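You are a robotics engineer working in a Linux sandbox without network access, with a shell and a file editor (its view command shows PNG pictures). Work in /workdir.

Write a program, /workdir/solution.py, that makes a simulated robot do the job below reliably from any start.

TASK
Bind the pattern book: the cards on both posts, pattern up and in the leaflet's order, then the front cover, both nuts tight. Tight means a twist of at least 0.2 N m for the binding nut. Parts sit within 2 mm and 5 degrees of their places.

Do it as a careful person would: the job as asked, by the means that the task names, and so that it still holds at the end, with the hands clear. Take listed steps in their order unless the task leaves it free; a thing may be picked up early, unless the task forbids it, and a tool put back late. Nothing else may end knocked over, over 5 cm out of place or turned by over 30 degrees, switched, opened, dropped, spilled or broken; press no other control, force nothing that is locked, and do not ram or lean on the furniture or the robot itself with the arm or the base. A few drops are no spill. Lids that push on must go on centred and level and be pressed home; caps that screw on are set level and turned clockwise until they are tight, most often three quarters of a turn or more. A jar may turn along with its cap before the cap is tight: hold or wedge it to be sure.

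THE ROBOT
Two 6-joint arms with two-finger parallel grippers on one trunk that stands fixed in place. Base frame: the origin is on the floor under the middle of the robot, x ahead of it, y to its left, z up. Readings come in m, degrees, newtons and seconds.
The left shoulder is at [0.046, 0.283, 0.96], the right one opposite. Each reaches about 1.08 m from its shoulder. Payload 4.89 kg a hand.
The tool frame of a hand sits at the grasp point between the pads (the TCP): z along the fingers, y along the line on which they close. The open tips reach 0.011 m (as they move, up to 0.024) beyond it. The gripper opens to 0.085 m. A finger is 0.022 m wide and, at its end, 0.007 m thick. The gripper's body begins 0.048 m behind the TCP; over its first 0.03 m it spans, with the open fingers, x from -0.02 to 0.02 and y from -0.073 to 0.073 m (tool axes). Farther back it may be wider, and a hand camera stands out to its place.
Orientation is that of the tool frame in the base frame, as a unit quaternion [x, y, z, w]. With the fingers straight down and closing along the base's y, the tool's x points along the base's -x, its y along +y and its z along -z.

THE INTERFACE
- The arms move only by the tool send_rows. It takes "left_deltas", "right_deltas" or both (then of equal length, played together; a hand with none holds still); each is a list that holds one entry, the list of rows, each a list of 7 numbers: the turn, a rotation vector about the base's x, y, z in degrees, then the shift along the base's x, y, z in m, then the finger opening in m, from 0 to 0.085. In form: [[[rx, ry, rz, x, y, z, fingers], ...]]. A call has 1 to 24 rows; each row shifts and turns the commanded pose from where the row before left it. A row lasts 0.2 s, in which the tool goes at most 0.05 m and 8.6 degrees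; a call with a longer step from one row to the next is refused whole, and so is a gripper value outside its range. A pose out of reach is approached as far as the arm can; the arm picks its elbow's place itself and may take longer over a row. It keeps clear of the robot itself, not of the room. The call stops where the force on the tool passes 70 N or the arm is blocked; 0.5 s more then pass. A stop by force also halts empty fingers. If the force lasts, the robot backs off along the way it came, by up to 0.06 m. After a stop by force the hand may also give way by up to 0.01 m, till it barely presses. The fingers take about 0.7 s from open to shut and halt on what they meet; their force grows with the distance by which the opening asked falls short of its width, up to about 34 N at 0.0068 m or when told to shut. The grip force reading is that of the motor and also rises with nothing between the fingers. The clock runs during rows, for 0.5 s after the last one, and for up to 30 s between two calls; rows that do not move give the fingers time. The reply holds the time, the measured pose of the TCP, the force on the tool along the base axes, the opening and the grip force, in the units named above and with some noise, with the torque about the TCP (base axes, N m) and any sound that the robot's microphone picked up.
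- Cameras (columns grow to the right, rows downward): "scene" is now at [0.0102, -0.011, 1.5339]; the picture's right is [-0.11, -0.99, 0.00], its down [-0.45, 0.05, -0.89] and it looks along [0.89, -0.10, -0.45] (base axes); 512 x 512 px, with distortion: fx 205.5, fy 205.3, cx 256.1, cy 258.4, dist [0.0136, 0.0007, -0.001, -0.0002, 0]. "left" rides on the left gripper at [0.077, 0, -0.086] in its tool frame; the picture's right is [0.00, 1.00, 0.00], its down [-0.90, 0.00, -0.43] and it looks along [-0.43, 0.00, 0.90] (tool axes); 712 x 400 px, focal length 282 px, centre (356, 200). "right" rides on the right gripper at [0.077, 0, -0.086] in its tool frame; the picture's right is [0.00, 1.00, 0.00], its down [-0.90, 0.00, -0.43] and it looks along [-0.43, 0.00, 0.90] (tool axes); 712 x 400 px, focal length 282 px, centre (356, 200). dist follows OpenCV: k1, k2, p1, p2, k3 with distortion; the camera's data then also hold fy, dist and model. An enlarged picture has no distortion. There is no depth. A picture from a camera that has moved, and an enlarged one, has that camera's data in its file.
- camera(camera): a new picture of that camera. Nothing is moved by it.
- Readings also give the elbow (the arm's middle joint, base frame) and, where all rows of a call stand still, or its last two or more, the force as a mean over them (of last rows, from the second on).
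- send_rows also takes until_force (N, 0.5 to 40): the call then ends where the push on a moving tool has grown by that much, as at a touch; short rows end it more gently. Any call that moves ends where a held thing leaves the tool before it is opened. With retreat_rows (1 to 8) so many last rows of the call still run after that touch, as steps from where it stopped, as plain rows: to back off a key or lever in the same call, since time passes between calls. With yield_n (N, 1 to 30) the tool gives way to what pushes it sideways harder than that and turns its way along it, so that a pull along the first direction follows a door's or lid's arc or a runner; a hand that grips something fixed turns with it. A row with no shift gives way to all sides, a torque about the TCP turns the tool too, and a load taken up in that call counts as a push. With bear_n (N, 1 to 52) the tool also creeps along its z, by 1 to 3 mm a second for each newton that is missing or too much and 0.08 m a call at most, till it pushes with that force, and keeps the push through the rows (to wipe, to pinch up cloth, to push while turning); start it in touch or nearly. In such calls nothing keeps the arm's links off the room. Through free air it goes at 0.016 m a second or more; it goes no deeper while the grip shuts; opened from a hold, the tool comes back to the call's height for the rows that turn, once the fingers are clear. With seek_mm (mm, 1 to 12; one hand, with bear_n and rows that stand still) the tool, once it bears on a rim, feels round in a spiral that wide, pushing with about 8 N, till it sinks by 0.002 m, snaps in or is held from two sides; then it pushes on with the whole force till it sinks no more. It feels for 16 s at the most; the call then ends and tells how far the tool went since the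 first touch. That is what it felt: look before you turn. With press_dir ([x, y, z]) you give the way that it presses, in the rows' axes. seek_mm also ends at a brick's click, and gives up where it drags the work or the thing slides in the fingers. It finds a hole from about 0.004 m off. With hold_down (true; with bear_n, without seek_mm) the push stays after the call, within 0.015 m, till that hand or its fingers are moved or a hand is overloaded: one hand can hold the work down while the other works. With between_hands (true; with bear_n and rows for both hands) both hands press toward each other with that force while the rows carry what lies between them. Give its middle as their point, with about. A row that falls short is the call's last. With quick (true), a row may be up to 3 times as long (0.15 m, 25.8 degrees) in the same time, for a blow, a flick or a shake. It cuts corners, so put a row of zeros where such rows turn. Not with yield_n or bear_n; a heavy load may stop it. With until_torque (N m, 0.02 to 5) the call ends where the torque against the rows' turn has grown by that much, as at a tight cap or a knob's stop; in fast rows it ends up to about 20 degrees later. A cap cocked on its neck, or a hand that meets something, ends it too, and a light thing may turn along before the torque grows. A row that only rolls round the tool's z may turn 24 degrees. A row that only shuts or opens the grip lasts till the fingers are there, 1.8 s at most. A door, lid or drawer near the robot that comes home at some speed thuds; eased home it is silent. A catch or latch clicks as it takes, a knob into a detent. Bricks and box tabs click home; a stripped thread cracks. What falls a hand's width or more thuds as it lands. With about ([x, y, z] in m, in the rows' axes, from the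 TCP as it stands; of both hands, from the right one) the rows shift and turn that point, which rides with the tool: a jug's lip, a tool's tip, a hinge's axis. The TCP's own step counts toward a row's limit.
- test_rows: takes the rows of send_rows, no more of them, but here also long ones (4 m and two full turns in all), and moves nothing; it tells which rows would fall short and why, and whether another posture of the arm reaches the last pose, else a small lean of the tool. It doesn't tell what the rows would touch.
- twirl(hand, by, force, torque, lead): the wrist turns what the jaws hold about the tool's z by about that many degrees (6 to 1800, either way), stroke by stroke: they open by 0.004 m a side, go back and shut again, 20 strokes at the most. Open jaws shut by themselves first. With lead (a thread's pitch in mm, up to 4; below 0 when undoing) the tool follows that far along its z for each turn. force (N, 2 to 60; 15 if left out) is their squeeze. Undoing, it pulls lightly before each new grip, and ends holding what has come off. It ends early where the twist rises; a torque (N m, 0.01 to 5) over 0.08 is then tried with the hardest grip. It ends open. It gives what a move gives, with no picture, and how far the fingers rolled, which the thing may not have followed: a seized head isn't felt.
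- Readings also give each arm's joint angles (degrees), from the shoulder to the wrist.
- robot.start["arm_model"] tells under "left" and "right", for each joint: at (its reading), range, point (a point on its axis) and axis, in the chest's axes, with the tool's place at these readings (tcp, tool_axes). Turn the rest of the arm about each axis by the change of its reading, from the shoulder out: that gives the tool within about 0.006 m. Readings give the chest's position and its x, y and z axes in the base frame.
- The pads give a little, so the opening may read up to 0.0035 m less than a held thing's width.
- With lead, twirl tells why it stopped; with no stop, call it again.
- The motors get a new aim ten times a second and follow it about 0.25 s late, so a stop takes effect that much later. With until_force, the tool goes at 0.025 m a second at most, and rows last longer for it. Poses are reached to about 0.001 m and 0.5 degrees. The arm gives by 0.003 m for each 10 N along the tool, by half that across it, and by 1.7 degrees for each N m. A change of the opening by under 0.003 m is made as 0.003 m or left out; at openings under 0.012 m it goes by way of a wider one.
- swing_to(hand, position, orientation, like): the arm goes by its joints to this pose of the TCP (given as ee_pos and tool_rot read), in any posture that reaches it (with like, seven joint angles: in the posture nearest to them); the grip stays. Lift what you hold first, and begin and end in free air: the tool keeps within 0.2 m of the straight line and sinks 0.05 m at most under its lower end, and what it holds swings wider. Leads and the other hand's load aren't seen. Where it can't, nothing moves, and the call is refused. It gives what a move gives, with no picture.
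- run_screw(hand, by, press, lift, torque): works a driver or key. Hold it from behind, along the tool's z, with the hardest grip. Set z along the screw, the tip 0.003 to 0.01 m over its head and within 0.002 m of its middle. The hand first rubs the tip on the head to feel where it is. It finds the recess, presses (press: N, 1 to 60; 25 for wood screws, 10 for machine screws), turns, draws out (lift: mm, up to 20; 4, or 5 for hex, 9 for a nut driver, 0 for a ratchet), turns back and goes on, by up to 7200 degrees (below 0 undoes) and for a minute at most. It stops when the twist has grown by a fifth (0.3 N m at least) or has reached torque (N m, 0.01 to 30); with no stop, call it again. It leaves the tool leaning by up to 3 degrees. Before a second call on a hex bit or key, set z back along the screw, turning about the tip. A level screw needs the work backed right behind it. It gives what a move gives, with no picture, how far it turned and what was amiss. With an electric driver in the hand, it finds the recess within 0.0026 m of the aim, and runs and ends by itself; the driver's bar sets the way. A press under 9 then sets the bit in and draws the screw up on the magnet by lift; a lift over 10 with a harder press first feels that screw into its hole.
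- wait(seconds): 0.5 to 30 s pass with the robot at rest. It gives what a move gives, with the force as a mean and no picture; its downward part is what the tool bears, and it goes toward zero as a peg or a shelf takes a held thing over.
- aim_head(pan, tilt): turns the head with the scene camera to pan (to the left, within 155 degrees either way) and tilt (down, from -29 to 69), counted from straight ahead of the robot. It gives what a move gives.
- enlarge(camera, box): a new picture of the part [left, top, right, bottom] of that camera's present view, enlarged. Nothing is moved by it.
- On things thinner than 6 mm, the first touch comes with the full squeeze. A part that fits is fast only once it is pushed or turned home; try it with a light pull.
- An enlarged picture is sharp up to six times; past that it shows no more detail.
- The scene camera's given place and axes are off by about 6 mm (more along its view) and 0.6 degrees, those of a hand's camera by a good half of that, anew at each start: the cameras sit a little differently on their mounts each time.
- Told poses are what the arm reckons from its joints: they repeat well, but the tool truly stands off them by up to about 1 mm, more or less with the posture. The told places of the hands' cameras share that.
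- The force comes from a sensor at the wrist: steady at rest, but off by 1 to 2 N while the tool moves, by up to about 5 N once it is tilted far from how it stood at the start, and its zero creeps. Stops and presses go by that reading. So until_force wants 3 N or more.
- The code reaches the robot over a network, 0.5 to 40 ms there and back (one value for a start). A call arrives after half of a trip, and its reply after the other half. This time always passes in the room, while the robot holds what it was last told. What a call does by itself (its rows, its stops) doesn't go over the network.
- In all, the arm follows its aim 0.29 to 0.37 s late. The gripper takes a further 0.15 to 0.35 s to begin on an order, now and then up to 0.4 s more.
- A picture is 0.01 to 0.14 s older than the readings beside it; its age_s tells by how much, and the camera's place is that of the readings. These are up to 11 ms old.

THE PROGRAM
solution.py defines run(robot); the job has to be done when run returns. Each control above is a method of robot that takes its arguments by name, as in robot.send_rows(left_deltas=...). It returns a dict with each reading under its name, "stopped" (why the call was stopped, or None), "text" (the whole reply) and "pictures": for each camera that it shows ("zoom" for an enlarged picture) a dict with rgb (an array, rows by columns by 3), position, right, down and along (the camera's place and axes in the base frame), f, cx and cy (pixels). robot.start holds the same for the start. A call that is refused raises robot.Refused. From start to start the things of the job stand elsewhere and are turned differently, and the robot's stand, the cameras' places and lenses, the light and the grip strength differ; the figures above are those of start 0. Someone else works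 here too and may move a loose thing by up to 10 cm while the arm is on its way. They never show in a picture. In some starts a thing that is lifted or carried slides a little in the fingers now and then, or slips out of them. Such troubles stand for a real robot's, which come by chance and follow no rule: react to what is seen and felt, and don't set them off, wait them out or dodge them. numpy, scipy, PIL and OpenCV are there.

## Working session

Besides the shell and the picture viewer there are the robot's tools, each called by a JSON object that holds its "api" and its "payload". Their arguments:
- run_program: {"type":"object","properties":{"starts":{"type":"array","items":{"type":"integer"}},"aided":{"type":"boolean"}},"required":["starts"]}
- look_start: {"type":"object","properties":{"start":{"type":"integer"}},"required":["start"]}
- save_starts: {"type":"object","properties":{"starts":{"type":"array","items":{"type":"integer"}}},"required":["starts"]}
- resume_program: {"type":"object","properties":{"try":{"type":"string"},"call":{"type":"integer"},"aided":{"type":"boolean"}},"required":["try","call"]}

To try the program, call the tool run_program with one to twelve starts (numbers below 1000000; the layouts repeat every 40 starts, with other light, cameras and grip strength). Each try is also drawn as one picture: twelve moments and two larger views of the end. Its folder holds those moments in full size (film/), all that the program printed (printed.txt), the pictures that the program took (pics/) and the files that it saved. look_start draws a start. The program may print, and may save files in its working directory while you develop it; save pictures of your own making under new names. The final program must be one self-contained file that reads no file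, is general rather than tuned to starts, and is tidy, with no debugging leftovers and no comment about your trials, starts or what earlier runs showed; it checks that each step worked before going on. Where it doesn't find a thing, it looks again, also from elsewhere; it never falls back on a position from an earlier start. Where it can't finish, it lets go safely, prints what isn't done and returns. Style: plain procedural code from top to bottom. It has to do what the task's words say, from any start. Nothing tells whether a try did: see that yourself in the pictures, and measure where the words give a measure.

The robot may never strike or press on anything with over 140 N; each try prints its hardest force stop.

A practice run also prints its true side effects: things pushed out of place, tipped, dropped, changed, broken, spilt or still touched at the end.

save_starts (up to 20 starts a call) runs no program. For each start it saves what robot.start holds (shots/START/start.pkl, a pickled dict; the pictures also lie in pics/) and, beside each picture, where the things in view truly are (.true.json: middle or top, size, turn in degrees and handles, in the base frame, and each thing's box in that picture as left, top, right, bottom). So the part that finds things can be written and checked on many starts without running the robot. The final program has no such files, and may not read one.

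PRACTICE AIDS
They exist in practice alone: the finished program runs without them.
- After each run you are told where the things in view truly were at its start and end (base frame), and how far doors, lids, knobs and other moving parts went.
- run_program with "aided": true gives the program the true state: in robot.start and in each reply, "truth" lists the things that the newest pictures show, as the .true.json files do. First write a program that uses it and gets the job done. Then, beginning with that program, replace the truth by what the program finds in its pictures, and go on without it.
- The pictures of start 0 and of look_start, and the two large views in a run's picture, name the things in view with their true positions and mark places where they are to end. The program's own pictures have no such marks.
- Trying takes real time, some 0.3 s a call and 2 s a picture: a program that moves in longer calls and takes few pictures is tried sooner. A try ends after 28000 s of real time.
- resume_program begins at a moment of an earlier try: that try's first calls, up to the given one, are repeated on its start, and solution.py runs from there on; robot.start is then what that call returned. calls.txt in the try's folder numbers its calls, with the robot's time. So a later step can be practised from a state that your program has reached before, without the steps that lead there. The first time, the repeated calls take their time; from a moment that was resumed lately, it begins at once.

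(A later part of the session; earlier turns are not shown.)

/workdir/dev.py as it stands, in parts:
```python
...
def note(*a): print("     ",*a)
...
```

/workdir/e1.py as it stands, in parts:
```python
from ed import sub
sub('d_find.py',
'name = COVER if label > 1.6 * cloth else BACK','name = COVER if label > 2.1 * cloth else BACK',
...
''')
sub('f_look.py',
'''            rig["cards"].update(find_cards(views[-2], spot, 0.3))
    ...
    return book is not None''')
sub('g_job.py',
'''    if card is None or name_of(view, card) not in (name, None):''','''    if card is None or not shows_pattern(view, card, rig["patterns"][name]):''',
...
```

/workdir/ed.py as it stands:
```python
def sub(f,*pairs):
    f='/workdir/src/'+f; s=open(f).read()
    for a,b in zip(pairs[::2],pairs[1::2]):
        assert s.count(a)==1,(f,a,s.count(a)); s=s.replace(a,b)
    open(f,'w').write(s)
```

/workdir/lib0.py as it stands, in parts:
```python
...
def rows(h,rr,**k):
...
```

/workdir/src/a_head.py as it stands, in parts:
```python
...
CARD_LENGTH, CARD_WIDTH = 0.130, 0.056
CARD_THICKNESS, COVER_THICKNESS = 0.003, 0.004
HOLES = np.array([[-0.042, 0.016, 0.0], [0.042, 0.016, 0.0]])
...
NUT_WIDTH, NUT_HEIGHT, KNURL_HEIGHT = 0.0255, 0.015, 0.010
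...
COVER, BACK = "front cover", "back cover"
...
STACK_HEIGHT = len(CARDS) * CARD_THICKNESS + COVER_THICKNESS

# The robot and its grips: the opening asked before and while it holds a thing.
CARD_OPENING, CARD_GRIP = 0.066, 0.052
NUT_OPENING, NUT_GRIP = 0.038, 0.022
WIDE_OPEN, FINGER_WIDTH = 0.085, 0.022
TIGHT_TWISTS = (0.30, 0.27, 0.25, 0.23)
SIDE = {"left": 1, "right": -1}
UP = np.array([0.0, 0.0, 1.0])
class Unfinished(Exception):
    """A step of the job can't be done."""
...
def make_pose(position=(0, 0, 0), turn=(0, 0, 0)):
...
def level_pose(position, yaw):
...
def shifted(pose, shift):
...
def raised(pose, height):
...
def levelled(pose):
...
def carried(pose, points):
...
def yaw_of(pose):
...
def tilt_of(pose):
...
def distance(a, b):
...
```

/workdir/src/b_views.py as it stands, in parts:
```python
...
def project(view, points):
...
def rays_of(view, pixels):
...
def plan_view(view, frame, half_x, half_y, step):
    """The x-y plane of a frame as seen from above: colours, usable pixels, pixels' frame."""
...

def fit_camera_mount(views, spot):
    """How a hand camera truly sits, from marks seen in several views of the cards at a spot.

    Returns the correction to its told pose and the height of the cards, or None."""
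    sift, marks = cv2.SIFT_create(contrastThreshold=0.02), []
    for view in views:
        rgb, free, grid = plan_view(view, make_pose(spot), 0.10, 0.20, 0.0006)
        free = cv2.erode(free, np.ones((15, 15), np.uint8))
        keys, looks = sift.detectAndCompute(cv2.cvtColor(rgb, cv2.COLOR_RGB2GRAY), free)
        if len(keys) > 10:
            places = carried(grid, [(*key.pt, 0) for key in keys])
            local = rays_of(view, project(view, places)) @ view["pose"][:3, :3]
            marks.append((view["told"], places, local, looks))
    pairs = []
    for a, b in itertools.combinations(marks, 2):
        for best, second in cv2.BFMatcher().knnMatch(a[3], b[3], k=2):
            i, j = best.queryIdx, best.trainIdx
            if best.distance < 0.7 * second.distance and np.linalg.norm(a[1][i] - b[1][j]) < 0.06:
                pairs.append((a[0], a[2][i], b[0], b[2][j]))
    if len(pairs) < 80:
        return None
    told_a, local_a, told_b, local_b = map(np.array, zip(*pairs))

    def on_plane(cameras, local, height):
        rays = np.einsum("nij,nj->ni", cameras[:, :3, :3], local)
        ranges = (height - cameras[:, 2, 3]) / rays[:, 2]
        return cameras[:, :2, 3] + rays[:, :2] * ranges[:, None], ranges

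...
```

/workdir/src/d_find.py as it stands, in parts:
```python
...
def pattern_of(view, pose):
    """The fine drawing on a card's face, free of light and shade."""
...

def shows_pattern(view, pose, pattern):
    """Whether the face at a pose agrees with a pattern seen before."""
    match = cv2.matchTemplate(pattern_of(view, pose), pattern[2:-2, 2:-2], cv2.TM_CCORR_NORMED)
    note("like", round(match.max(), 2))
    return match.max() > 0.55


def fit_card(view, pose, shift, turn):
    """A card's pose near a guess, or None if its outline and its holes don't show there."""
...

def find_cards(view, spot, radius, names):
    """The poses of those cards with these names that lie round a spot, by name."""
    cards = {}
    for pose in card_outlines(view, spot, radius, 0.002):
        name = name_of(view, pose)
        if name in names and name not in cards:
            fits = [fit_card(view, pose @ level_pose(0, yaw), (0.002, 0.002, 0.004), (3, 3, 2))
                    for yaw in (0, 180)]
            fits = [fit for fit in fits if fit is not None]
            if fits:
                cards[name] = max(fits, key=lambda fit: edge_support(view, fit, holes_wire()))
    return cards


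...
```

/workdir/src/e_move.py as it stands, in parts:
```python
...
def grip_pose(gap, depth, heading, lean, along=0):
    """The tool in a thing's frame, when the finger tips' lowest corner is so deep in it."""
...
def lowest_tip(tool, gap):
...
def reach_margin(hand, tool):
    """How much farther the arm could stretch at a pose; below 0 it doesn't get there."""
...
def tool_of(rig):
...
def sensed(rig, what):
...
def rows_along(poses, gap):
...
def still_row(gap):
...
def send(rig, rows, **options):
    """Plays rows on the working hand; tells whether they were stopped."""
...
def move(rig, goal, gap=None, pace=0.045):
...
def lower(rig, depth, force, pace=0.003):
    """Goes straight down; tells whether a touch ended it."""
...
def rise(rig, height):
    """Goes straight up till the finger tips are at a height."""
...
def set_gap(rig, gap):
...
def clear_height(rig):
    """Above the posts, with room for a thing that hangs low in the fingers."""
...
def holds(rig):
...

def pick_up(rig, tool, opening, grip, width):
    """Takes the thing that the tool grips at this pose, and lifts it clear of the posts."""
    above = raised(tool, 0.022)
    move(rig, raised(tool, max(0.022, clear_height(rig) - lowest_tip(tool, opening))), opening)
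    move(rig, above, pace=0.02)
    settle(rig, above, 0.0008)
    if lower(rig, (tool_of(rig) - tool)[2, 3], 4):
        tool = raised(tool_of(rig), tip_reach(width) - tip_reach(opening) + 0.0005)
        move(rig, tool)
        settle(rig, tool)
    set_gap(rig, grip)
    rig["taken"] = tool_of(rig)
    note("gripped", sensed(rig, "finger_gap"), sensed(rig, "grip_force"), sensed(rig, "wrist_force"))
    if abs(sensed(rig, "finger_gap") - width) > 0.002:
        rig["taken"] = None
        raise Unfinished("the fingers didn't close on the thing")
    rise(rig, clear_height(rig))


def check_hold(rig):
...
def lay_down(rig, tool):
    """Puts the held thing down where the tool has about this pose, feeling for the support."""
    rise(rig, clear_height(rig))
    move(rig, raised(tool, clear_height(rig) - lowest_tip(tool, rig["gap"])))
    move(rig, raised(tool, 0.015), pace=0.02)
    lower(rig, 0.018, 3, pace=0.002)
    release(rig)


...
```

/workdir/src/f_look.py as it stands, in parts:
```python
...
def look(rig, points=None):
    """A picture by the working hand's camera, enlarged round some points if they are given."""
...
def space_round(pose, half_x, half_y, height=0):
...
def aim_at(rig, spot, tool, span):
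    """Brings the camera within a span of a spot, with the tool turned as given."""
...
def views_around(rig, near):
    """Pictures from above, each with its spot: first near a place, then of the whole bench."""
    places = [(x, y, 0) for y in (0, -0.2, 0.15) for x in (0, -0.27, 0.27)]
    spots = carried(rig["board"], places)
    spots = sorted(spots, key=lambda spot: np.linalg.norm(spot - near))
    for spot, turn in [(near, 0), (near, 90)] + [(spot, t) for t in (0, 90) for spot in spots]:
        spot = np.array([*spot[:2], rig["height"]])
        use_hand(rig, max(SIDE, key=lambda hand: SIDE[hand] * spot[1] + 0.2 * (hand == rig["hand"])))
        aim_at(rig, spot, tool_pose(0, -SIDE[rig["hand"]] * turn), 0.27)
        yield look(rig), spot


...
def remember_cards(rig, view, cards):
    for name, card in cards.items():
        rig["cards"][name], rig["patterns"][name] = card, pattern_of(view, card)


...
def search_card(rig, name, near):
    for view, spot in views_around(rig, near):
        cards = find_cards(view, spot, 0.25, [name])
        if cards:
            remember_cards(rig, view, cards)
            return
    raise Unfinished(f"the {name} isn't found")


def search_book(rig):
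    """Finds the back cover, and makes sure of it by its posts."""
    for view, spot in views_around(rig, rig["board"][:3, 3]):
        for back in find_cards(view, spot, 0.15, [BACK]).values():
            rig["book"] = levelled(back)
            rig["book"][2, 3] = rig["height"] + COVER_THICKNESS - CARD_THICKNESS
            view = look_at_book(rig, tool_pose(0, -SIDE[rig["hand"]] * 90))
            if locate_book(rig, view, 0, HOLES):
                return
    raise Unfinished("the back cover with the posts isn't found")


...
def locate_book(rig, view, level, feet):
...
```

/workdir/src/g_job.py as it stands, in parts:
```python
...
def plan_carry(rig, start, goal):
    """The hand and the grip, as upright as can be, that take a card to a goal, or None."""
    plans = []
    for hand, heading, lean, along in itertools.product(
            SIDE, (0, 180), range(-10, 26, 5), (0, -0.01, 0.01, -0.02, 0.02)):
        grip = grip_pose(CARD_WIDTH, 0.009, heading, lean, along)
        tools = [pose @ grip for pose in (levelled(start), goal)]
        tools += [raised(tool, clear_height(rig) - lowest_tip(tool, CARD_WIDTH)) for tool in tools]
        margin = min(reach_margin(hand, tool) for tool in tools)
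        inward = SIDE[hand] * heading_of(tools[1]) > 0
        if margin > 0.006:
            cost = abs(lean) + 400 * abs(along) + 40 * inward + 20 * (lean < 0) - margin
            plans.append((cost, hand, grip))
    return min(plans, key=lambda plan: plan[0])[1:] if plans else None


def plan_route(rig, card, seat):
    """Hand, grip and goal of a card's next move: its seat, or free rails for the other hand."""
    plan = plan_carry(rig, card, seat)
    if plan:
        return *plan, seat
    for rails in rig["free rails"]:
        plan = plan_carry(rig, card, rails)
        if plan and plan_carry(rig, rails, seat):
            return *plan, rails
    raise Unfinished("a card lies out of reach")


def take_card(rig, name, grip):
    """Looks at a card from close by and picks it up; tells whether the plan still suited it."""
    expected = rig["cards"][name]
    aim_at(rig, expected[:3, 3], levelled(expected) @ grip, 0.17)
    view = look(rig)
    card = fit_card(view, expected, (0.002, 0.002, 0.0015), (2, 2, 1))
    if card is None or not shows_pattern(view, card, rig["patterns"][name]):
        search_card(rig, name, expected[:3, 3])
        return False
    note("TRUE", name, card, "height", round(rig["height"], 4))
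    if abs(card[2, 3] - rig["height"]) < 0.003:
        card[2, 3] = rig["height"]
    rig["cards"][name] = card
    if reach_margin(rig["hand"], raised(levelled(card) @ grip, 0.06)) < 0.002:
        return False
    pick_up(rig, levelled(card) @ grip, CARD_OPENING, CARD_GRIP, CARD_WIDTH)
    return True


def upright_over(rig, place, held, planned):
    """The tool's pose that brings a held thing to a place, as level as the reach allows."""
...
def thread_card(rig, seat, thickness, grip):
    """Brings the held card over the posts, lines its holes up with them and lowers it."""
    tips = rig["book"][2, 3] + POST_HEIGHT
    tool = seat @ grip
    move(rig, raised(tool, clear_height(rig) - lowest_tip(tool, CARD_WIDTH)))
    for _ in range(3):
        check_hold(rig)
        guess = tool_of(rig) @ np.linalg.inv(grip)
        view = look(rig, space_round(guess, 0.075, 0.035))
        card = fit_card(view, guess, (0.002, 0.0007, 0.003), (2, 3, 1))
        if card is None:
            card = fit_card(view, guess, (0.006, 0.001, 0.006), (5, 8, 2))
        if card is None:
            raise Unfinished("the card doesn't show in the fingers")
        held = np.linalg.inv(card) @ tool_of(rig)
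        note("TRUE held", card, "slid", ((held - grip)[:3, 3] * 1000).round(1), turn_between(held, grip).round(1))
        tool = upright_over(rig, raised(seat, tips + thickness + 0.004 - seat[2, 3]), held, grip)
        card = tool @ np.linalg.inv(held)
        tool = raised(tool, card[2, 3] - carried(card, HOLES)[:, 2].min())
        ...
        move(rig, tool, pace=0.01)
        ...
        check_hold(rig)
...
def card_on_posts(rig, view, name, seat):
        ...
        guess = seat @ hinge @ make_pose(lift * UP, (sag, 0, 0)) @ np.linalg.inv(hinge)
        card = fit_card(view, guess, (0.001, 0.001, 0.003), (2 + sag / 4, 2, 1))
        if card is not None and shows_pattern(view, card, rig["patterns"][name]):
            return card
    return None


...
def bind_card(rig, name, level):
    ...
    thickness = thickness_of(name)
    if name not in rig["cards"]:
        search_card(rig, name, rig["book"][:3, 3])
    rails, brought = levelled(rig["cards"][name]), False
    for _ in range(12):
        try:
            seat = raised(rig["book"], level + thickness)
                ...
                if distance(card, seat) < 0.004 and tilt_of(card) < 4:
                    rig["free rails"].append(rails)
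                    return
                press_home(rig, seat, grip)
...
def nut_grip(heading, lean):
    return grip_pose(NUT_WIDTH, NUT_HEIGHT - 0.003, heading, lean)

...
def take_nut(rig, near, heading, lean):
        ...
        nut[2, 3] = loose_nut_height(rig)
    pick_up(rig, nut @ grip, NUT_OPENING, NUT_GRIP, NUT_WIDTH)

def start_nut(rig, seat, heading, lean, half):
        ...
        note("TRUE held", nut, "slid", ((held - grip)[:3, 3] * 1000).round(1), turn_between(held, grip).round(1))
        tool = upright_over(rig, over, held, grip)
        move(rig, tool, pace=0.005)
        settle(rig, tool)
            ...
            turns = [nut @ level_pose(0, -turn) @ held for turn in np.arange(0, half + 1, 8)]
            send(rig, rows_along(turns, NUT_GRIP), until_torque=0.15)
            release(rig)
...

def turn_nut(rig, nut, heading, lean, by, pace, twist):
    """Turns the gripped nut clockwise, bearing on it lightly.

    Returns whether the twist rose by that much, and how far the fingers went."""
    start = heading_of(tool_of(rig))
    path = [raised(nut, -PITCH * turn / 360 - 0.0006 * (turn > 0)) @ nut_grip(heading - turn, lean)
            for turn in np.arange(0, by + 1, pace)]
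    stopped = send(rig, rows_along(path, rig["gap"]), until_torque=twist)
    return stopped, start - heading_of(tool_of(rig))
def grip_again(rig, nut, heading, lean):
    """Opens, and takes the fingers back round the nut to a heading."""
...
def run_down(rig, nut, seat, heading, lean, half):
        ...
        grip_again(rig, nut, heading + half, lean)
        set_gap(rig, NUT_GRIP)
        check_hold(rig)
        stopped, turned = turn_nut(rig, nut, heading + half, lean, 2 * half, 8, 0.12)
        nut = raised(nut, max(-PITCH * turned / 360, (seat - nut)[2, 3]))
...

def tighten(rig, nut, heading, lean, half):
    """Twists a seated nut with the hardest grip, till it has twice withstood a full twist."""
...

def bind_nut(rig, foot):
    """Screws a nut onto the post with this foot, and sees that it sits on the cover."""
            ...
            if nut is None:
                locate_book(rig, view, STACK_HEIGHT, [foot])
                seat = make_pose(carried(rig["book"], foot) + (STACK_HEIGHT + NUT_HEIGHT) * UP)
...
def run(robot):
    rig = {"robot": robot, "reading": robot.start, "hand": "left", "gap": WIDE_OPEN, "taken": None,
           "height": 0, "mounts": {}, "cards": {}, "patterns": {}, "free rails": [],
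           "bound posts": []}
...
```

```bash
cd /workdir && cat > e2.py <<'EOF'
from ed import sub
sub('b_views.py',
'''def fit_camera_mount(''','''def marks_in(view, frame, half_x, half_y):
    """Telling marks on the x-y plane of a frame: their places, and what they look like."""
    rgb, free, grid = plan_view(view, frame, half_x, half_y, 0.0006)
    keys, looks = cv2.SIFT_create(contrastThreshold=0.02).detectAndCompute(
        cv2.cvtColor(rgb, cv2.COLOR_RGB2GRAY), cv2.erode(free, np.ones((15, 15), np.uint8)))
    return carried(grid, np.reshape([(*key.pt, 0) for key in keys], (-1, 3))), looks


def paired_marks(looks, other_looks, ratio):
    """Pairs of numbers of the marks that are clearly more alike than any others."""
    if looks is None or other_looks is None or len(other_looks) < 2:
        return []
    return [(best.queryIdx, best.trainIdx)
            for best, second in cv2.BFMatcher().knnMatch(looks, other_looks, k=2)
            if best.distance < ratio * second.distance]


def fit_camera_mount(''',
'''    sift, marks = cv2.SIFT_create(contrastThreshold=0.02), []
    for view in views:
        rgb, free, grid = plan_view(view, make_pose(spot), 0.10, 0.20, 0.0006)
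        free = cv2.erode(free, np.ones((15, 15), np.uint8))
        keys, looks = sift.detectAndCompute(cv2.cvtColor(rgb, cv2.COLOR_RGB2GRAY), free)
        if len(keys) > 10:
            places = carried(grid, [(*key.pt, 0) for key in keys])
            local = rays_of(view, project(view, places)) @ view["pose"][:3, :3]
            marks.append((view["told"], places, local, looks))
    pairs = []
    for a, b in itertools.combinations(marks, 2):
        for best, second in cv2.BFMatcher().knnMatch(a[3], b[3], k=2):
            i, j = best.queryIdx, best.trainIdx
            if best.distance < 0.7 * second.distance and np.linalg.norm(a[1][i] - b[1][j]) < 0.06:
                pairs.append((a[0], a[2][i], b[0], b[2][j]))
''','''    marks = []
    for view in views:
        places, looks = marks_in(view, make_pose(spot), 0.10, 0.20)
        local = rays_of(view, project(view, places)) @ view["pose"][:3, :3]
        marks.append({"told": view["told"], "places": places, "local": local, "looks": looks})
    pairs = [(a["told"], a["local"][i], b["told"], b["local"][j])
             for a, b in itertools.combinations(marks, 2)
             for i, j in paired_marks(a["looks"], b["looks"], 0.7)
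             if np.linalg.norm(a["places"][i] - b["places"][j]) < 0.06]
''')
sub('d_find.py',
'''def shows_pattern(view, pose, pattern):
    """Whether the face at a pose agrees with a pattern seen before."""
    match = cv2.matchTemplate(pattern_of(view, pose), pattern[2:-2, 2:-2], cv2.TM_CCORR_NORMED)
    note("like", round(match.max(), 2))
    return match.max() > 0.55
''','''def face_of(view, pose):
    """What a card is known by from now on: its pattern, and marks in its frame."""
    places, looks = marks_in(view, pose, CARD_LENGTH / 2, CARD_WIDTH / 2)
    return {"pattern": pattern_of(view, pose)[2:-2, 2:-2], "looks": looks,
            "places": carried(np.linalg.inv(pose), places) * [1, 1, 0]}
''',
'''def find_cards(view''','''def fit_known_card(view, face, pose, shift, turn):
    """The pose of the card with this face near a guess, or None."""
    pose = fit_card(view, pose, shift, turn)
    if pose is None:
        return None
    likeness = cv2.matchTemplate(pattern_of(view, pose), face["pattern"], cv2.TM_CCORR_NORMED).max()
    note("like", round(likeness, 2))
    return pose if likeness > 0.5 else None


def match_card(view, face, spot):
    """The pose of the card with this face, however high or tilted it lies round a spot, or None."""
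    places, looks = marks_in(view, make_pose(spot), 0.25, 0.25)
    pairs = np.array(paired_marks(face["looks"], looks, 0.85))
    if len(pairs) < 8:
        return None
    points, pixels = face["places"][pairs[:, 0]], project(view, places[pairs[:, 1]])
    agree = cv2.findHomography(points[:, :2] * 1000, pixels, cv2.RANSAC, 2.0)[1].ravel() > 0
    note("match", len(face["places"]), len(pairs), agree.sum())
    if len(np.unique(pairs[agree, 1])) < 7:
        return None
    _, turn, shift = cv2.solvePnP(points[agree], pixels[agree], view["lens"], None,
                                  flags=cv2.SOLVEPNP_IPPE)
    if not np.isfinite([turn, shift]).all():
        return None
    pose = view["pose"] @ make_pose(shift.ravel(), np.degrees(turn.ravel()))
    return fit_known_card(view, face, pose, (0.003, 0.003, 0.006), (5, 4, 2))


def find_cards(view''')
sub('f_look.py',
'''    places = [(x, y, 0) for y in (0, -0.2, 0.15) for x in (0, -0.27, 0.27)]
    spots = carried(rig["board"], places)
    spots = sorted(spots, key=lambda spot: np.linalg.norm(spot - near))
''','''    places = list(itertools.product((0, -0.27, 0.27), (-0.04, 0.08, -0.16, -0.28), [0]))
    spots = sorted(carried(rig["board"], places), key=lambda spot: np.linalg.norm(spot - near))
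''',
'''    for name, card in cards.items():
        rig["cards"][name], rig["patterns"][name] = card, pattern_of(view, card)
''','''    """Keeps poses and faces; a card that was thought to lie at the same place is forgotten."""
    for name, card in cards.items():
        rig["cards"] = {other: pose for other, pose in rig["cards"].items()
                        if distance(pose, card) > 0.01}
        rig["cards"][name], rig["faces"][name] = card, face_of(view, card)
''',
'''        cards = find_cards(view, spot, 0.25, [name])
        if cards:
            remember_cards(rig, view, cards)
            return
''','''        card = match_card(view, rig["faces"][name], spot) if name in rig["cards"] else None
        cards = find_cards(view, spot, 0.25, [name]) if card is None else {name: card}
        if cards:
            remember_cards(rig, view, cards)
            note("TRUE found", cards[name])
            return
''',
'''            if locate_book(rig, view, 0, HOLES):
''','''            if locate_book(rig, view, 0, HOLES):
                rig["board"][:2, 3] = rig["book"][:2, 3]
''')
sub('e_move.py',
'''def pick_up(rig, tool, opening, grip, width):
    """Takes the thing that the tool grips at this pose, and lifts it clear of the posts."""
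    above = raised(tool, 0.022)
    move(rig, raised(tool, max(0.022, clear_height(rig) - lowest_tip(tool, opening))), opening)
''','''def pick_up(rig, tool, opening, width, height):
    """Takes a thing so wide and high above the finger tips, and lifts it clear of the posts."""
    above = raised(tool, height + 0.011)
    move(rig, raised(above, max(0, clear_height(rig) - lowest_tip(above, opening))), opening)
''',
'''    set_gap(rig, grip)
''','''    set_gap(rig, width - SQUEEZE)
''',
'''    if abs(sensed(rig, "finger_gap") - width) > 0.002:''','''    if not -0.002 < sensed(rig, "finger_gap") - width < 0.002 + height / 10:''',
'''    move(rig, raised(tool, 0.015), pace=0.02)
    lower(rig, 0.018, 3, pace=0.002)
''','''    move(rig, raised(tool, 0.025), pace=0.02)
    lower(rig, 0.028, 3, pace=0.002)
''')
sub('a_head.py',
'''# The robot and its grips: the opening asked before and while it holds a thing.
CARD_OPENING, CARD_GRIP = 0.066, 0.052
NUT_OPENING, NUT_GRIP = 0.038, 0.022
WIDE_OPEN, FINGER_WIDTH = 0.085, 0.022
TIGHT_TWISTS = (0.30, 0.27, 0.25, 0.23)
''','''# The robot and its grips. A held thing is squeezed by asking for less than its width.
WIDE_OPEN, CARD_OPENING, NUT_OPENING = 0.085, 0.066, 0.038
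SQUEEZE, FINGER_WIDTH, CARD_DEPTH, NUT_DEPTH = 0.004, 0.022, 0.009, 0.012
FULL_TWIST, LEAST_TWIST = 0.30, 0.23
NUDGES = np.array([[0, 0, 0], [0, 1, 0], [0, -1, 0], [1, 0, 0], [-1, 0, 0]]) * 0.0018
''')
sub('g_job.py',
'grip = grip_pose(CARD_WIDTH, 0.009, heading, lean, along)','grip = grip_pose(CARD_WIDTH, CARD_DEPTH, heading, lean, along)',
'''    """Hand, grip and goal of a card's next move: its seat, or free rails for the other hand."""
    plan = plan_carry(rig, card, seat)
    if plan:
''','''    """Hand, grip and goal of a card's next move: its seat, or free rails if it lies askew
    or has to change hands."""
    plan = plan_carry(rig, card, seat)
    if plan and tilt_of(card) < 6:
''',
'''    expected = rig["cards"][name]
    aim_at(rig, expected[:3, 3], levelled(expected) @ grip, 0.17)
    view = look(rig)
    card = fit_card(view, expected, (0.002, 0.002, 0.0015), (2, 2, 1))
    if card is None or not shows_pattern(view, card, rig["patterns"][name]):
        search_card(rig, name, expected[:3, 3])
        return False
    note("TRUE", name, card, "height", round(rig["height"], 4))
    if abs(card[2, 3] - rig["height"]) < 0.003:
        card[2, 3] = rig["height"]
    rig["cards"][name] = card
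    if reach_margin(rig["hand"], raised(levelled(card) @ grip, 0.06)) < 0.002:
        return False
    pick_up(rig, levelled(card) @ grip, CARD_OPENING, CARD_GRIP, CARD_WIDTH)
    return True
''','''    expected, face = rig["cards"][name], rig["faces"][name]
    aim_at(rig, expected[:3, 3], levelled(expected) @ grip, 0.17)
    view = look(rig)
    card = fit_known_card(view, face, expected, (0.002, 0.002, 0.0015), (2, 2, 1))
    if card is None:
        card = match_card(view, face, expected[:3, 3])
    if card is None:
        search_card(rig, name, expected[:3, 3])
        return False
    note("TRUE", name, card, "height", round(rig["height"], 4))
    remember_cards(rig, view, {name: card})
    if (tilt_of(card) > 6 > tilt_of(expected)
            or reach_margin(rig["hand"], raised(levelled(card) @ grip, 0.06)) < 0.002):
        return False
    if abs(card[2, 3] - rig["height"]) < 0.003 and tilt_of(card) < 4:
        card = level_pose([*card[:2, 3], rig["height"]], yaw_of(card))
    slope = abs(card[2, 1])
    width = CARD_WIDTH * np.sqrt(1 - slope ** 2) + CARD_THICKNESS * slope
    pick_up(rig, raised(levelled(card), -slope * CARD_WIDTH / 2) @ grip, CARD_OPENING, width,
            CARD_DEPTH + slope * CARD_WIDTH)
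    return True
''',
'''    for _ in range(3):
        check_hold(rig)
        guess = tool_of(rig) @ np.linalg.inv(grip)
        view = look(rig, space_round(guess, 0.075, 0.035))
''','''    for nudge in NUDGES:
        check_hold(rig)
        guess = tool_of(rig) @ np.linalg.inv(grip)
        view = look(rig, space_round(guess, 0.075, 0.035))
''',
'''        tool = upright_over(rig, raised(seat, tips + thickness + 0.004 - seat[2, 3]), held, grip)
''','''        over = raised(seat @ make_pose(nudge), tips + thickness + 0.004 - seat[2, 3])
        tool = upright_over(rig, over, held, grip)
''',
'''        card = fit_card(view, guess, (0.001, 0.001, 0.003), (2 + sag / 4, 2, 1))
        if card is not None and shows_pattern(view, card, rig["patterns"][name]):
            return card
''','''        card = fit_known_card(view, rig["faces"][name], guess, (0.001, 0.001, 0.003),
                              (2 + sag / 4, 2, 1))
        if card is not None and np.linalg.norm(carried(np.linalg.inv(seat) @ card, HOLES)[:, :2]
                                               - HOLES[:, :2], axis=1).max() < 0.005:
            return card
''',
'''    if name not in rig["cards"]:
        search_card(rig, name, rig["book"][:3, 3])
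    rails, brought = levelled(rig["cards"][name]), False
''','''    if name not in rig["cards"]:
        search_card(rig, name, rig["book"][:3, 3])
    rig["free rails"].insert(0, levelled(rig["cards"][name]))
    brought = False
''',
'''                    rig["free rails"].append(rails)
''','''                    del rig["cards"][name]
''',
'grip_pose(NUT_WIDTH, NUT_HEIGHT - 0.003, heading, lean)','grip_pose(NUT_WIDTH, NUT_DEPTH, heading, lean)',
'pick_up(rig, nut @ grip, NUT_OPENING, NUT_GRIP, NUT_WIDTH)','pick_up(rig, nut @ grip, NUT_OPENING, NUT_WIDTH, NUT_DEPTH)',
'''    for _ in range(3):
        check_hold(rig)
        guess = tool_of(rig) @ np.linalg.inv(grip)
        view = look(rig, space_round(guess, 0.02''','''    for nudge in NUDGES:
        check_hold(rig)
        guess = tool_of(rig) @ np.linalg.inv(grip)
        view = look(rig, space_round(guess, 0.02''',
'tool = upright_over(rig, over, held, grip)\n        move(rig, tool, pace=0.005)','tool = upright_over(rig, over @ askew @ make_pose(nudge[[1, 0, 2]]) @ askew.T, held, grip)\n        move(rig, tool, pace=0.005)',
'send(rig, rows_along(turns, NUT_GRIP), until_torque=0.15)','send(rig, rows_along(turns, rig["gap"]), until_torque=0.15)',
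'''        set_gap(rig, NUT_GRIP)
''','''        set_gap(rig, NUT_WIDTH - SQUEEZE)
''',
'''stopped, turned = turn_nut(rig, nut, heading + half, lean, 2 * half, 8, 0.12)''','''stopped, turned = turn_nut(rig, nut, heading + half, lean, 2 * half)''',
'''def turn_nut(rig, nut, heading, lean, by, pace, twist):
    """Turns the gripped nut clockwise, bearing on it lightly.

    Returns whether the twist rose by that much, and how far the fingers went."""
''','''def turn_nut(rig, nut, heading, lean, by):
    """Turns the gripped nut clockwise, bearing on it lightly.

    Returns whether a rising twist ended it, and how far the fingers went."""
''',
'np.arange(0, by + 1, pace)]','np.arange(0, by + 1, 8)]',
'until_torque=twist)','until_torque=0.12)',
'''locate_book(rig, view, STACK_HEIGHT, [foot])''','''locate_book(rig, view, STACK_HEIGHT, HOLES[len(rig["bound posts"]):])''',
'''            tighten(rig, nut, heading, lean, half)''','''            tighten(rig, nut, heading, lean)''',
'''"patterns": {}''','''"faces": {}''',
'''        search_book(rig)
''','''        search_book(rig)
        for name in 2 * (order + [COVER]):
            if name not in rig["cards"]:
                search_card(rig, name, rig["book"][:3, 3])
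''')
s=open('/workdir/src/g_job.py').read()
a=s.index('def tighten('); b=s.index('def bind_nut(')
s=s[:a]+'''def tighten(rig, nut, heading, lean):
    """Twists a seated nut on in small steps with the hardest grip, reading the twist at rest.

    A weak grip gets its greatest twist only where the pads lie flat on the knurl."""
    twists = [0, 0]
    for _ in range(3):
        grip_again(rig, nut, heading + 36, lean)
        zero = sensed(rig, "moment")[2]
        send(rig, [still_row(0)] * 3)
        check_hold(rig)
        path = [nut @ nut_grip(heading + turn, lean) for turn in np.arange(36, -37, -2.5)]
        for row in rows_along(path, 0):
            send(rig, [row])
            twists = sorted(twists + [sensed(rig, "moment")[2] - zero])
            note("   tw", round(sensed(rig, "moment")[2] - zero, 2))
            if twists[-2] > FULL_TWIST or twists[-1] > 1.5 * FULL_TWIST:
                break
        note("tight", np.round(twists[-4:], 2), len(twists) - 2, sensed(rig, "grip_force"), sensed(rig, "wrist_force"))
        if twists[-2] > LEAST_TWIST or twists[-1] > FULL_TWIST:
            set_gap(rig, NUT_OPENING)
            rise(rig, clear_height(rig))
            return
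    raise Unfinished("the nut doesn't get tight")


'''+s[b:]
open('/workdir/src/g_job.py','w').write(s)
EOF
python3 e2.py && python3 build.py && grep -n 'NUT_GRIP\|CARD_GRIP\|shows_pattern\|patterns' src/*.py
```

```text
1331 lines
```

```bash
cd /workdir && cat > e3.py <<'EOF'
from ed import sub
sub('g_job.py',
'upright_over(rig, over @ askew @ make_pose(nudge[[1, 0, 2]]) @ askew.T, held, grip)','upright_over(rig, shifted(over, rig["book"][:3, :3] @ nudge), held, grip)',
'if (tilt_of(card) > 6 > tilt_of(expected)\n','if ((tilt_of(card) < 6) != (tilt_of(expected) < 6)\n')
EOF
python3 e3.py
cat > faulttail.txt <<'EOF'
_send=send; _F={}
def send(rig, rows, **o):
    rng=_F.setdefault('rng',np.random.default_rng(int(rig['robot'].start['pictures']['scene']['rgb'].sum())+SEED))
    way=np.linalg.norm(np.array(rows)[:,3:6],axis=1)
    if rig['taken'] is not None and holds(rig) and 'until_torque' not in o and rng.random()<min(0.3,RATE*way.sum()**0.5)*(way.sum()>0.005) and _F.get('n',0)<5:
        _F['n']=_F.get('n',0)+1
        k=rng.integers(max(1,len(rows)-1)); gap=rig['gap']; wide=sensed(rig,'finger_gap')+0.008
        if k and _send(rig,rows[:k],**o): return True
        _send(rig,[[*r[:6],wide] for r in rows[k:k+2]]+[still_row(wide)]); _send(rig,[still_row(gap)])
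        r=rig['robot'].camera(camera=rig['hand'])
        note('INJECTED at',tool_of(rig)[:3,3].round(3),[(t['name'][:6],t['centre'],t['yaw'],t['tilt']) for t in r.get('truth',[]) if (('card' in t['name'] or 'front' in t['name']) and gap>0.04 or 'nut' in t['name'] and gap<0.04) and np.linalg.norm(np.array(t['centre'][:2])-tool_of(rig)[:2,3])<0.08][-2:])
        rig['reading']['stopped']='injected drop'; return True
    return _send(rig,rows,**o)
EOF
cat > build.py <<'EOF'
import glob,sys,re
s=''.join(open(f).read() for f in sorted(glob.glob('/workdir/src/[a-z]_*.py')))
if 'final' in sys.argv: s=''.join(l for l in s.splitlines(True) if not l.lstrip().startswith('note('))
else: s+=open('/workdir/devtail.txt').read()
if 'fault' in sys.argv: s+=f"SEED={sys.argv[2]}; RATE={sys.argv[3]}\n"+open('/workdir/faulttail.txt').read()
open('/workdir/solution.py','w').write(s); compile(s,'s','exec'); print(len(s.splitlines()),'lines')
EOF
python3 build.py fault 0 0.35
```

```text
1345 lines
```

{"api": "run_program", "payload": {"starts": [55,43,62,64,65,67,68,72], "aided": true}}

```text
start 55: the program ran to its end; ended at 359 s after 244 calls; force stops 0; side effects: none; picture: runs/017_start55/film.png
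truly, at the start (base frame, m): black pattern card middle [0.831, -0.035, 0.762], turned -90.0 degrees; purple pattern card middle [0.931, 0.455, 0.762], turned -90.0 degrees; blue pattern card middle [0.931, -0.195, 0.762], turned -90.0 degrees; green pattern card middle [0.831, 0.295, 0.762], turned -90.0 degrees; yellow pattern card middle [0.931, -0.035, 0.762], turned -90.0 degrees; orange pattern card middle [0.831, 0.455, 0.762], turned -90.0 degrees; red pattern card middle [0.931, 0.295, 0.762], turned -90.0 degrees; front cover middle [0.831, -0.195, 0.763], turned -90.0 degrees; binding nut middle [0.806, 0.17, 0.76], turned -90.0 degrees; binding nut middle [0.814, 0.1, 0.76], turned 89.0 degrees
truly, at the end (base frame, m): black pattern card middle [0.9, 0.131, 0.766], turned -90.0 degrees; purple pattern card middle [0.901, 0.131, 0.769], turned -90.0 degrees; blue pattern card middle [0.9, 0.131, 0.772], turned -90.0 degrees; green pattern card middle [0.852, 0.197, 0.768], turned -101.0 degrees; yellow pattern card middle [0.931, -0.035, 0.762], turned -90.0 degrees; orange pattern card middle [0.831, 0.455, 0.762], turned -90.0 degrees; red pattern card middle [0.931, 0.295, 0.762], turned -90.0 degrees; front cover middle [0.831, -0.195, 0.763], turned -90.0 degrees; binding nut middle [0.806, 0.17, 0.76], turned -90.0 degrees; binding nut middle [0.814, 0.1, 0.76], turned 89.0 degrees
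black: the left arm was stopped: injected drop
purple: the left arm was stopped: injected drop
green: the left arm was stopped: injected drop
green: the left arm was stopped: injected drop
green: the fingers didn't close on the thing
green: the fingers didn't close on the thing
green: the fingers didn't close on the thing
green: the fingers didn't close on the thing
green: the fingers didn't close on the thing
green: the fingers didn't close on the thing
green: the fingers didn't close on the thing
green: the fingers didn't close on the thing
green: the fingers didn't close on the thing
Giving up: the green doesn't get onto the posts. Not done: red, orange, yellow, green, front cover, first nut, second nut.
time 358.7

start 43: the program ran to its end; ended at 480 s after 305 calls; force stops 0; side effects: none; picture: runs/017_start43/film.png
truly, at the start (base frame, m): black pattern card middle [0.831, -0.085, 0.762], turned -90.0 degrees; purple pattern card middle [0.931, 0.405, 0.762], turned -90.0 degrees; blue pattern card middle [0.931, -0.245, 0.762], turned -90.0 degrees; green pattern card middle [0.831, 0.245, 0.762], turned -90.0 degrees; yellow pattern card middle [0.931, -0.085, 0.762], turned -90.0 degrees; orange pattern card middle [0.831, 0.405, 0.762], turned -90.0 degrees; red pattern card middle [0.931, 0.245, 0.762], turned -90.0 degrees; front cover middle [0.831, -0.245, 0.763], turned -90.0 degrees; binding nut middle [0.812, 0.133, 0.76], turned -117.0 degrees; binding nut middle [0.823, 0.032, 0.76], turned -13.0 degrees
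truly, at the end (base frame, m): black pattern card middle [0.901, 0.08, 0.766], turned -90.0 degrees; purple pattern card middle [0.9, 0.08, 0.769], turned -90.0 degrees; blue pattern card middle [0.901, 0.08, 0.772], turned -90.0 degrees; green pattern card middle [0.9, 0.08, 0.775], turned -90.0 degrees; yellow pattern card middle [0.9, 0.08, 0.778], turned -90.0 degrees; orange pattern card middle [0.9, 0.081, 0.781], turned -91.0 degrees; red pattern card middle [0.9, 0.128, 0.797], turned -100.0 degrees; front cover middle [0.831, -0.245, 0.763], turned -90.0 degrees; binding nut middle [0.812, 0.133, 0.76], turned -117.0 degrees; binding nut middle [0.823, 0.032, 0.76], turned -13.0 degrees
blue: the left arm was stopped: injected drop
green: the left arm was stopped: injected drop
red: the left arm was stopped: injected drop
red: the left arm was stopped: injected drop
red: the fingers didn't close on the thing
red: the fingers didn't close on the thing
red: the left arm was stopped: stopped in row 3 (left hand): the held thing left the tool; the commanded pose is now the measured one
red: the fingers didn't close on the thing
red: the fingers didn't close on the thing
red: the fingers didn't close on the thing
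red: the fingers didn't close on the thing
red: the fingers didn't close on the thing
red: the fingers didn't close on the thing
Giving up: the red doesn't get onto the posts. Not done: red, front cover, first nut, second nut.
time 480.3

start 62: the program ran to its end; ended at 473 s after 325 calls; force stops 0; side effects: none; picture: runs/017_start62/film.png
truly, at the start (base frame, m): black pattern card middle [0.731, -0.085, 0.762], turned -90.0 degrees; purple pattern card middle [0.831, 0.405, 0.762], turned -90.0 degrees; blue pattern card middle [0.831, -0.245, 0.762], turned -90.0 degrees; green pattern card middle [0.731, 0.245, 0.762], turned -90.0 degrees; yellow pattern card middle [0.831, -0.085, 0.762], turned -90.0 degrees; orange pattern card middle [0.731, 0.405, 0.762], turned -90.0 degrees; red pattern card middle [0.831, 0.245, 0.762], turned -90.0 degrees; front cover middle [0.731, -0.245, 0.763], turned -90.0 degrees; binding nut middle [0.706, 0.12, 0.76], turned -90.0 degrees; binding nut middle [0.706, 0.04, 0.76], turned -90.0 degrees; back cover middle [0.801, 0.08, 0.783], turned -90.0 degrees; kit board middle [0.781, 0.08, 0.752], turned -90.0 degrees
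truly, at the end (base frame, m): black pattern card middle [0.8, 0.081, 0.766], turned -90.0 degrees; purple pattern card middle [0.8, 0.08, 0.769], turned -90.0 degrees; orange pattern card middle [0.8, 0.08, 0.781], turned -90.0 degrees; red pattern card middle [0.8, 0.08, 0.784], turned -90.0 degrees; front cover middle [0.785, 0.043, 0.787], turned -92.0 degrees; binding nut middle [0.706, 0.12, 0.76], turned -90.0 degrees; binding nut middle [0.706, 0.04, 0.76], turned -90.0 degrees
front cover: the right arm was stopped: injected drop
front cover: the fingers didn't close on the thing
front cover: the fingers didn't close on the thing
front cover: the fingers didn't close on the thing
front cover: the fingers didn't close on the thing
front cover: the fingers didn't close on the thing
front cover: the fingers didn't close on the thing
front cover: the fingers didn't close on the thing
front cover: the fingers didn't close on the thing
front cover: the fingers didn't close on the thing
front cover: the fingers didn't close on the thing
Giving up: the front cover doesn't get onto the posts. Not done: front cover, first nut, second nut.
time 473.2

start 64: the program ran to its end; ended at 718 s after 447 calls; force stops 0; side effects: none; picture: runs/017_start64/film.png
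truly, at the start (base frame, m): black pattern card middle [0.781, 0.015, 0.762], turned -90.0 degrees; purple pattern card middle [0.881, 0.505, 0.762], turned -90.0 degrees; blue pattern card middle [0.881, -0.145, 0.762], turned -90.0 degrees; green pattern card middle [0.781, 0.345, 0.762], turned -90.0 degrees; yellow pattern card middle [0.881, 0.015, 0.762], turned -90.0 degrees; orange pattern card middle [0.781, 0.505, 0.762], turned -90.0 degrees; red pattern card middle [0.881, 0.345, 0.762], turned -90.0 degrees; front cover middle [0.781, -0.145, 0.763], turned -90.0 degrees; binding nut middle [0.758, 0.207, 0.76], turned 38.0 degrees; binding nut middle [0.756, 0.14, 0.76], turned -90.0 degrees
truly, at the end (base frame, m): black pattern card middle [0.85, 0.181, 0.766], turned -90.0 degrees; purple pattern card middle [0.85, 0.18, 0.769], turned -91.0 degrees; blue pattern card middle [0.85, 0.181, 0.772], turned -91.0 degrees; green pattern card middle [0.849, 0.181, 0.775], turned -90.0 degrees; yellow pattern card middle [0.85, 0.181, 0.778], turned -90.0 degrees; orange pattern card middle [0.849, 0.18, 0.781], turned -90.0 degrees; red pattern card middle [0.85, 0.181, 0.784], turned -90.0 degrees; front cover middle [0.849, 0.18, 0.788], turned -90.0 degrees; binding nut middle [0.865, 0.138, 0.797], turned 10.0 degrees; binding nut middle [0.866, 0.222, 0.797], turned -118.0 degrees
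purple: the left arm was stopped: injected drop
red: the left arm was stopped: injected drop
nut: the left arm was stopped: injected drop
The book is bound: black, purple, blue, green, yellow, orange, red, front cover, both nuts tight.
time 718.4

start 65: the program ran to its end; ended at 754 s after 435 calls; force stops 0; side effects: none; picture: runs/017_start65/film.png
truly, at the start (base frame, m): black pattern card middle [0.731, -0.085, 0.762], turned -90.0 degrees; purple pattern card middle [0.831, 0.405, 0.762], turned -90.0 degrees; blue pattern card middle [0.831, -0.245, 0.762], turned -90.0 degrees; green pattern card middle [0.731, 0.245, 0.762], turned -90.0 degrees; yellow pattern card middle [0.831, -0.085, 0.762], turned -90.0 degrees; orange pattern card middle [0.731, 0.405, 0.762], turned -90.0 degrees; red pattern card middle [0.831, 0.245, 0.762], turned -90.0 degrees; front cover middle [0.731, -0.245, 0.763], turned -90.0 degrees; binding nut middle [0.725, 0.111, 0.76], turned 5.0 degrees; binding nut middle [0.706, 0.04, 0.76], turned -90.0 degrees; back cover middle [0.801, 0.08, 0.783], turned -90.0 degrees; kit board middle [0.781, 0.08, 0.752], turned -90.0 degrees
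truly, at the end (base frame, m): black pattern card middle [0.801, 0.081, 0.766], turned -91.0 degrees; purple pattern card middle [0.801, 0.081, 0.769], turned -91.0 degrees; blue pattern card middle [0.801, 0.081, 0.772], turned -91.0 degrees; green pattern card middle [0.801, 0.08, 0.775], turned -91.0 degrees; yellow pattern card middle [0.8, 0.08, 0.778], turned -91.0 degrees; orange pattern card middle [0.801, 0.08, 0.781], turned -91.0 degrees; red pattern card middle [0.801, 0.081, 0.784], turned -90.0 degrees; front cover middle [0.801, 0.081, 0.788], turned -91.0 degrees; binding nut middle [0.817, 0.038, 0.797], turned -24.0 degrees; binding nut middle [0.817, 0.122, 0.797], turned -115.0 degrees
blue: the right arm was stopped: injected drop
yellow: the right arm was stopped: injected drop
front cover: the right arm was stopped: injected drop
The book is bound: black, purple, blue, green, yellow, orange, red, front cover, both nuts tight.
time 753.6

start 67: the program ran to its end; ended at 439 s after 287 calls; force stops 0; side effects: none; picture: runs/017_start67/film.png
truly, at the start (base frame, m): black pattern card middle [0.781, 0.015, 0.762], turned -90.0 degrees; purple pattern card middle [0.881, 0.505, 0.762], turned -90.0 degrees; blue pattern card middle [0.881, -0.145, 0.762], turned -90.0 degrees; green pattern card middle [0.781, 0.345, 0.762], turned -90.0 degrees; yellow pattern card middle [0.881, 0.015, 0.762], turned -90.0 degrees; orange pattern card middle [0.781, 0.505, 0.762], turned -90.0 degrees; red pattern card middle [0.881, 0.345, 0.762], turned -90.0 degrees; front cover middle [0.781, -0.145, 0.763], turned -90.0 degrees; binding nut middle [0.756, 0.22, 0.76], turned -90.0 degrees; binding nut middle [0.756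, 0.14, 0.76], turned -90.0 degrees; back cover middle [0.851, 0.18, 0.783], turned -90.0 degrees; kit board middle [0.831, 0.18, 0.752], turned -90.0 degrees
truly, at the end (base frame, m): black pattern card middle [0.851, 0.18, 0.766], turned -90.0 degrees; purple pattern card middle [0.851, 0.18, 0.769], turned -90.0 degrees; blue pattern card middle [0.85, 0.18, 0.772], turned -90.0 degrees; green pattern card middle [0.851, 0.18, 0.775], turned -90.0 degrees; yellow pattern card middle [0.851, 0.18, 0.778], turned -91.0 degrees; orange pattern card middle [0.851, 0.18, 0.781], turned -90.0 degrees; red pattern card middle [0.851, 0.18, 0.784], turned -90.0 degrees; front cover middle [0.811, -0.017, 0.762], turned -89.0 degrees; binding nut middle [0.756, 0.22, 0.76], turned -90.0 degrees; binding nut middle [0.756, 0.14, 0.76], turned -90.0 degrees
blue: the left arm was stopped: injected drop
front cover: the left arm was stopped: injected drop
front cover: the left arm was stopped: injected drop
Giving up: the front cover doesn't get onto the posts. Not done: front cover, first nut, second nut.
time 438.8

start 68: the program ran to its end; ended at 799 s after 454 calls; force stops 0; side effects: none; picture: runs/017_start68/film.png
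truly, at the start (base frame, m): black pattern card middle [0.731, -0.135, 0.762], turned -90.0 degrees; purple pattern card middle [0.831, 0.355, 0.762], turned -90.0 degrees; blue pattern card middle [0.831, -0.295, 0.762], turned -90.0 degrees; green pattern card middle [0.731, 0.195, 0.762], turned -90.0 degrees; yellow pattern card middle [0.831, -0.135, 0.762], turned -90.0 degrees; orange pattern card middle [0.731, 0.355, 0.762], turned -90.0 degrees; red pattern card middle [0.831, 0.195, 0.762], turned -90.0 degrees; front cover middle [0.731, -0.295, 0.763], turned -90.0 degrees; binding nut middle [0.691, 0.057, 0.76], turned -117.0 degrees; binding nut middle [0.706, -0.01, 0.76], turned -90.0 degrees; kit board middle [0.781, 0.03, 0.752], turned -90.0 degrees; back cover middle [0.801, 0.03, 0.783], turned -90.0 degrees
truly, at the end (base frame, m): black pattern card middle [0.8, 0.03, 0.766], turned -90.0 degrees; purple pattern card middle [0.799, 0.03, 0.769], turned -91.0 degrees; blue pattern card middle [0.799, 0.03, 0.772], turned -91.0 degrees; green pattern card middle [0.799, 0.03, 0.775], turned -91.0 degrees; yellow pattern card middle [0.799, 0.03, 0.778], turned -91.0 degrees; orange pattern card middle [0.799, 0.03, 0.781], turned -91.0 degrees; red pattern card middle [0.799, 0.03, 0.784], turned -91.0 degrees; front cover middle [0.799, 0.03, 0.788], turned -91.0 degrees; binding nut middle [0.815, -0.012, 0.797], turned -145.0 degrees; binding nut middle [0.816, 0.072, 0.797], turned -57.0 degrees
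purple: the left arm was stopped: injected drop
blue: the right arm was stopped: injected drop
blue: the thing slipped out of the fingers
nut: the left arm was stopped: injected drop
The book is bound: black, purple, blue, green, yellow, orange, red, front cover, both nuts tight.
time 798.7

start 72: the program ran to its end; ended at 680 s after 427 calls; force stops 0; side effects: none; picture: runs/017_start72/film.png
truly, at the start (base frame, m): black pattern card middle [0.781, 0.015, 0.762], turned -90.0 degrees; purple pattern card middle [0.881, 0.505, 0.762], turned -90.0 degrees; blue pattern card middle [0.881, -0.145, 0.762], turned -90.0 degrees; green pattern card middle [0.781, 0.345, 0.762], turned -90.0 degrees; yellow pattern card middle [0.881, 0.015, 0.762], turned -90.0 degrees; orange pattern card middle [0.781, 0.505, 0.762], turned -90.0 degrees; red pattern card middle [0.881, 0.345, 0.762], turned -90.0 degrees; front cover middle [0.781, -0.145, 0.763], turned -90.0 degrees; binding nut middle [0.756, 0.22, 0.76], turned -90.0 degrees; binding nut middle [0.756, 0.14, 0.76], turned -90.0 degrees; kit board middle [0.831, 0.18, 0.752], turned -90.0 degrees; back cover middle [0.851, 0.18, 0.783], turned -90.0 degrees
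truly, at the end (base frame, m): black pattern card middle [0.851, 0.18, 0.766], turned -91.0 degrees; purple pattern card middle [0.851, 0.18, 0.769], turned -91.0 degrees; blue pattern card middle [0.851, 0.181, 0.772], turned -91.0 degrees; green pattern card middle [0.851, 0.18, 0.775], turned -91.0 degrees; yellow pattern card middle [0.851, 0.181, 0.778], turned -91.0 degrees; orange pattern card middle [0.851, 0.179, 0.781], turned -91.0 degrees; red pattern card middle [0.851, 0.18, 0.784], turned -91.0 degrees; front cover middle [0.851, 0.18, 0.788], turned -90.0 degrees; binding nut middle [0.867, 0.138, 0.797], turned -124.0 degrees; binding nut middle [0.867, 0.222, 0.797], turned -113.0 degrees
purple: the left arm was stopped: injected drop
red: the thing slipped out of the fingers
front cover: the left arm was stopped: injected drop
nut: the left arm was stopped: injected drop
The book is bound: black, purple, blue, green, yellow, orange, red, front cover, both nuts tight.
time 679.8
```

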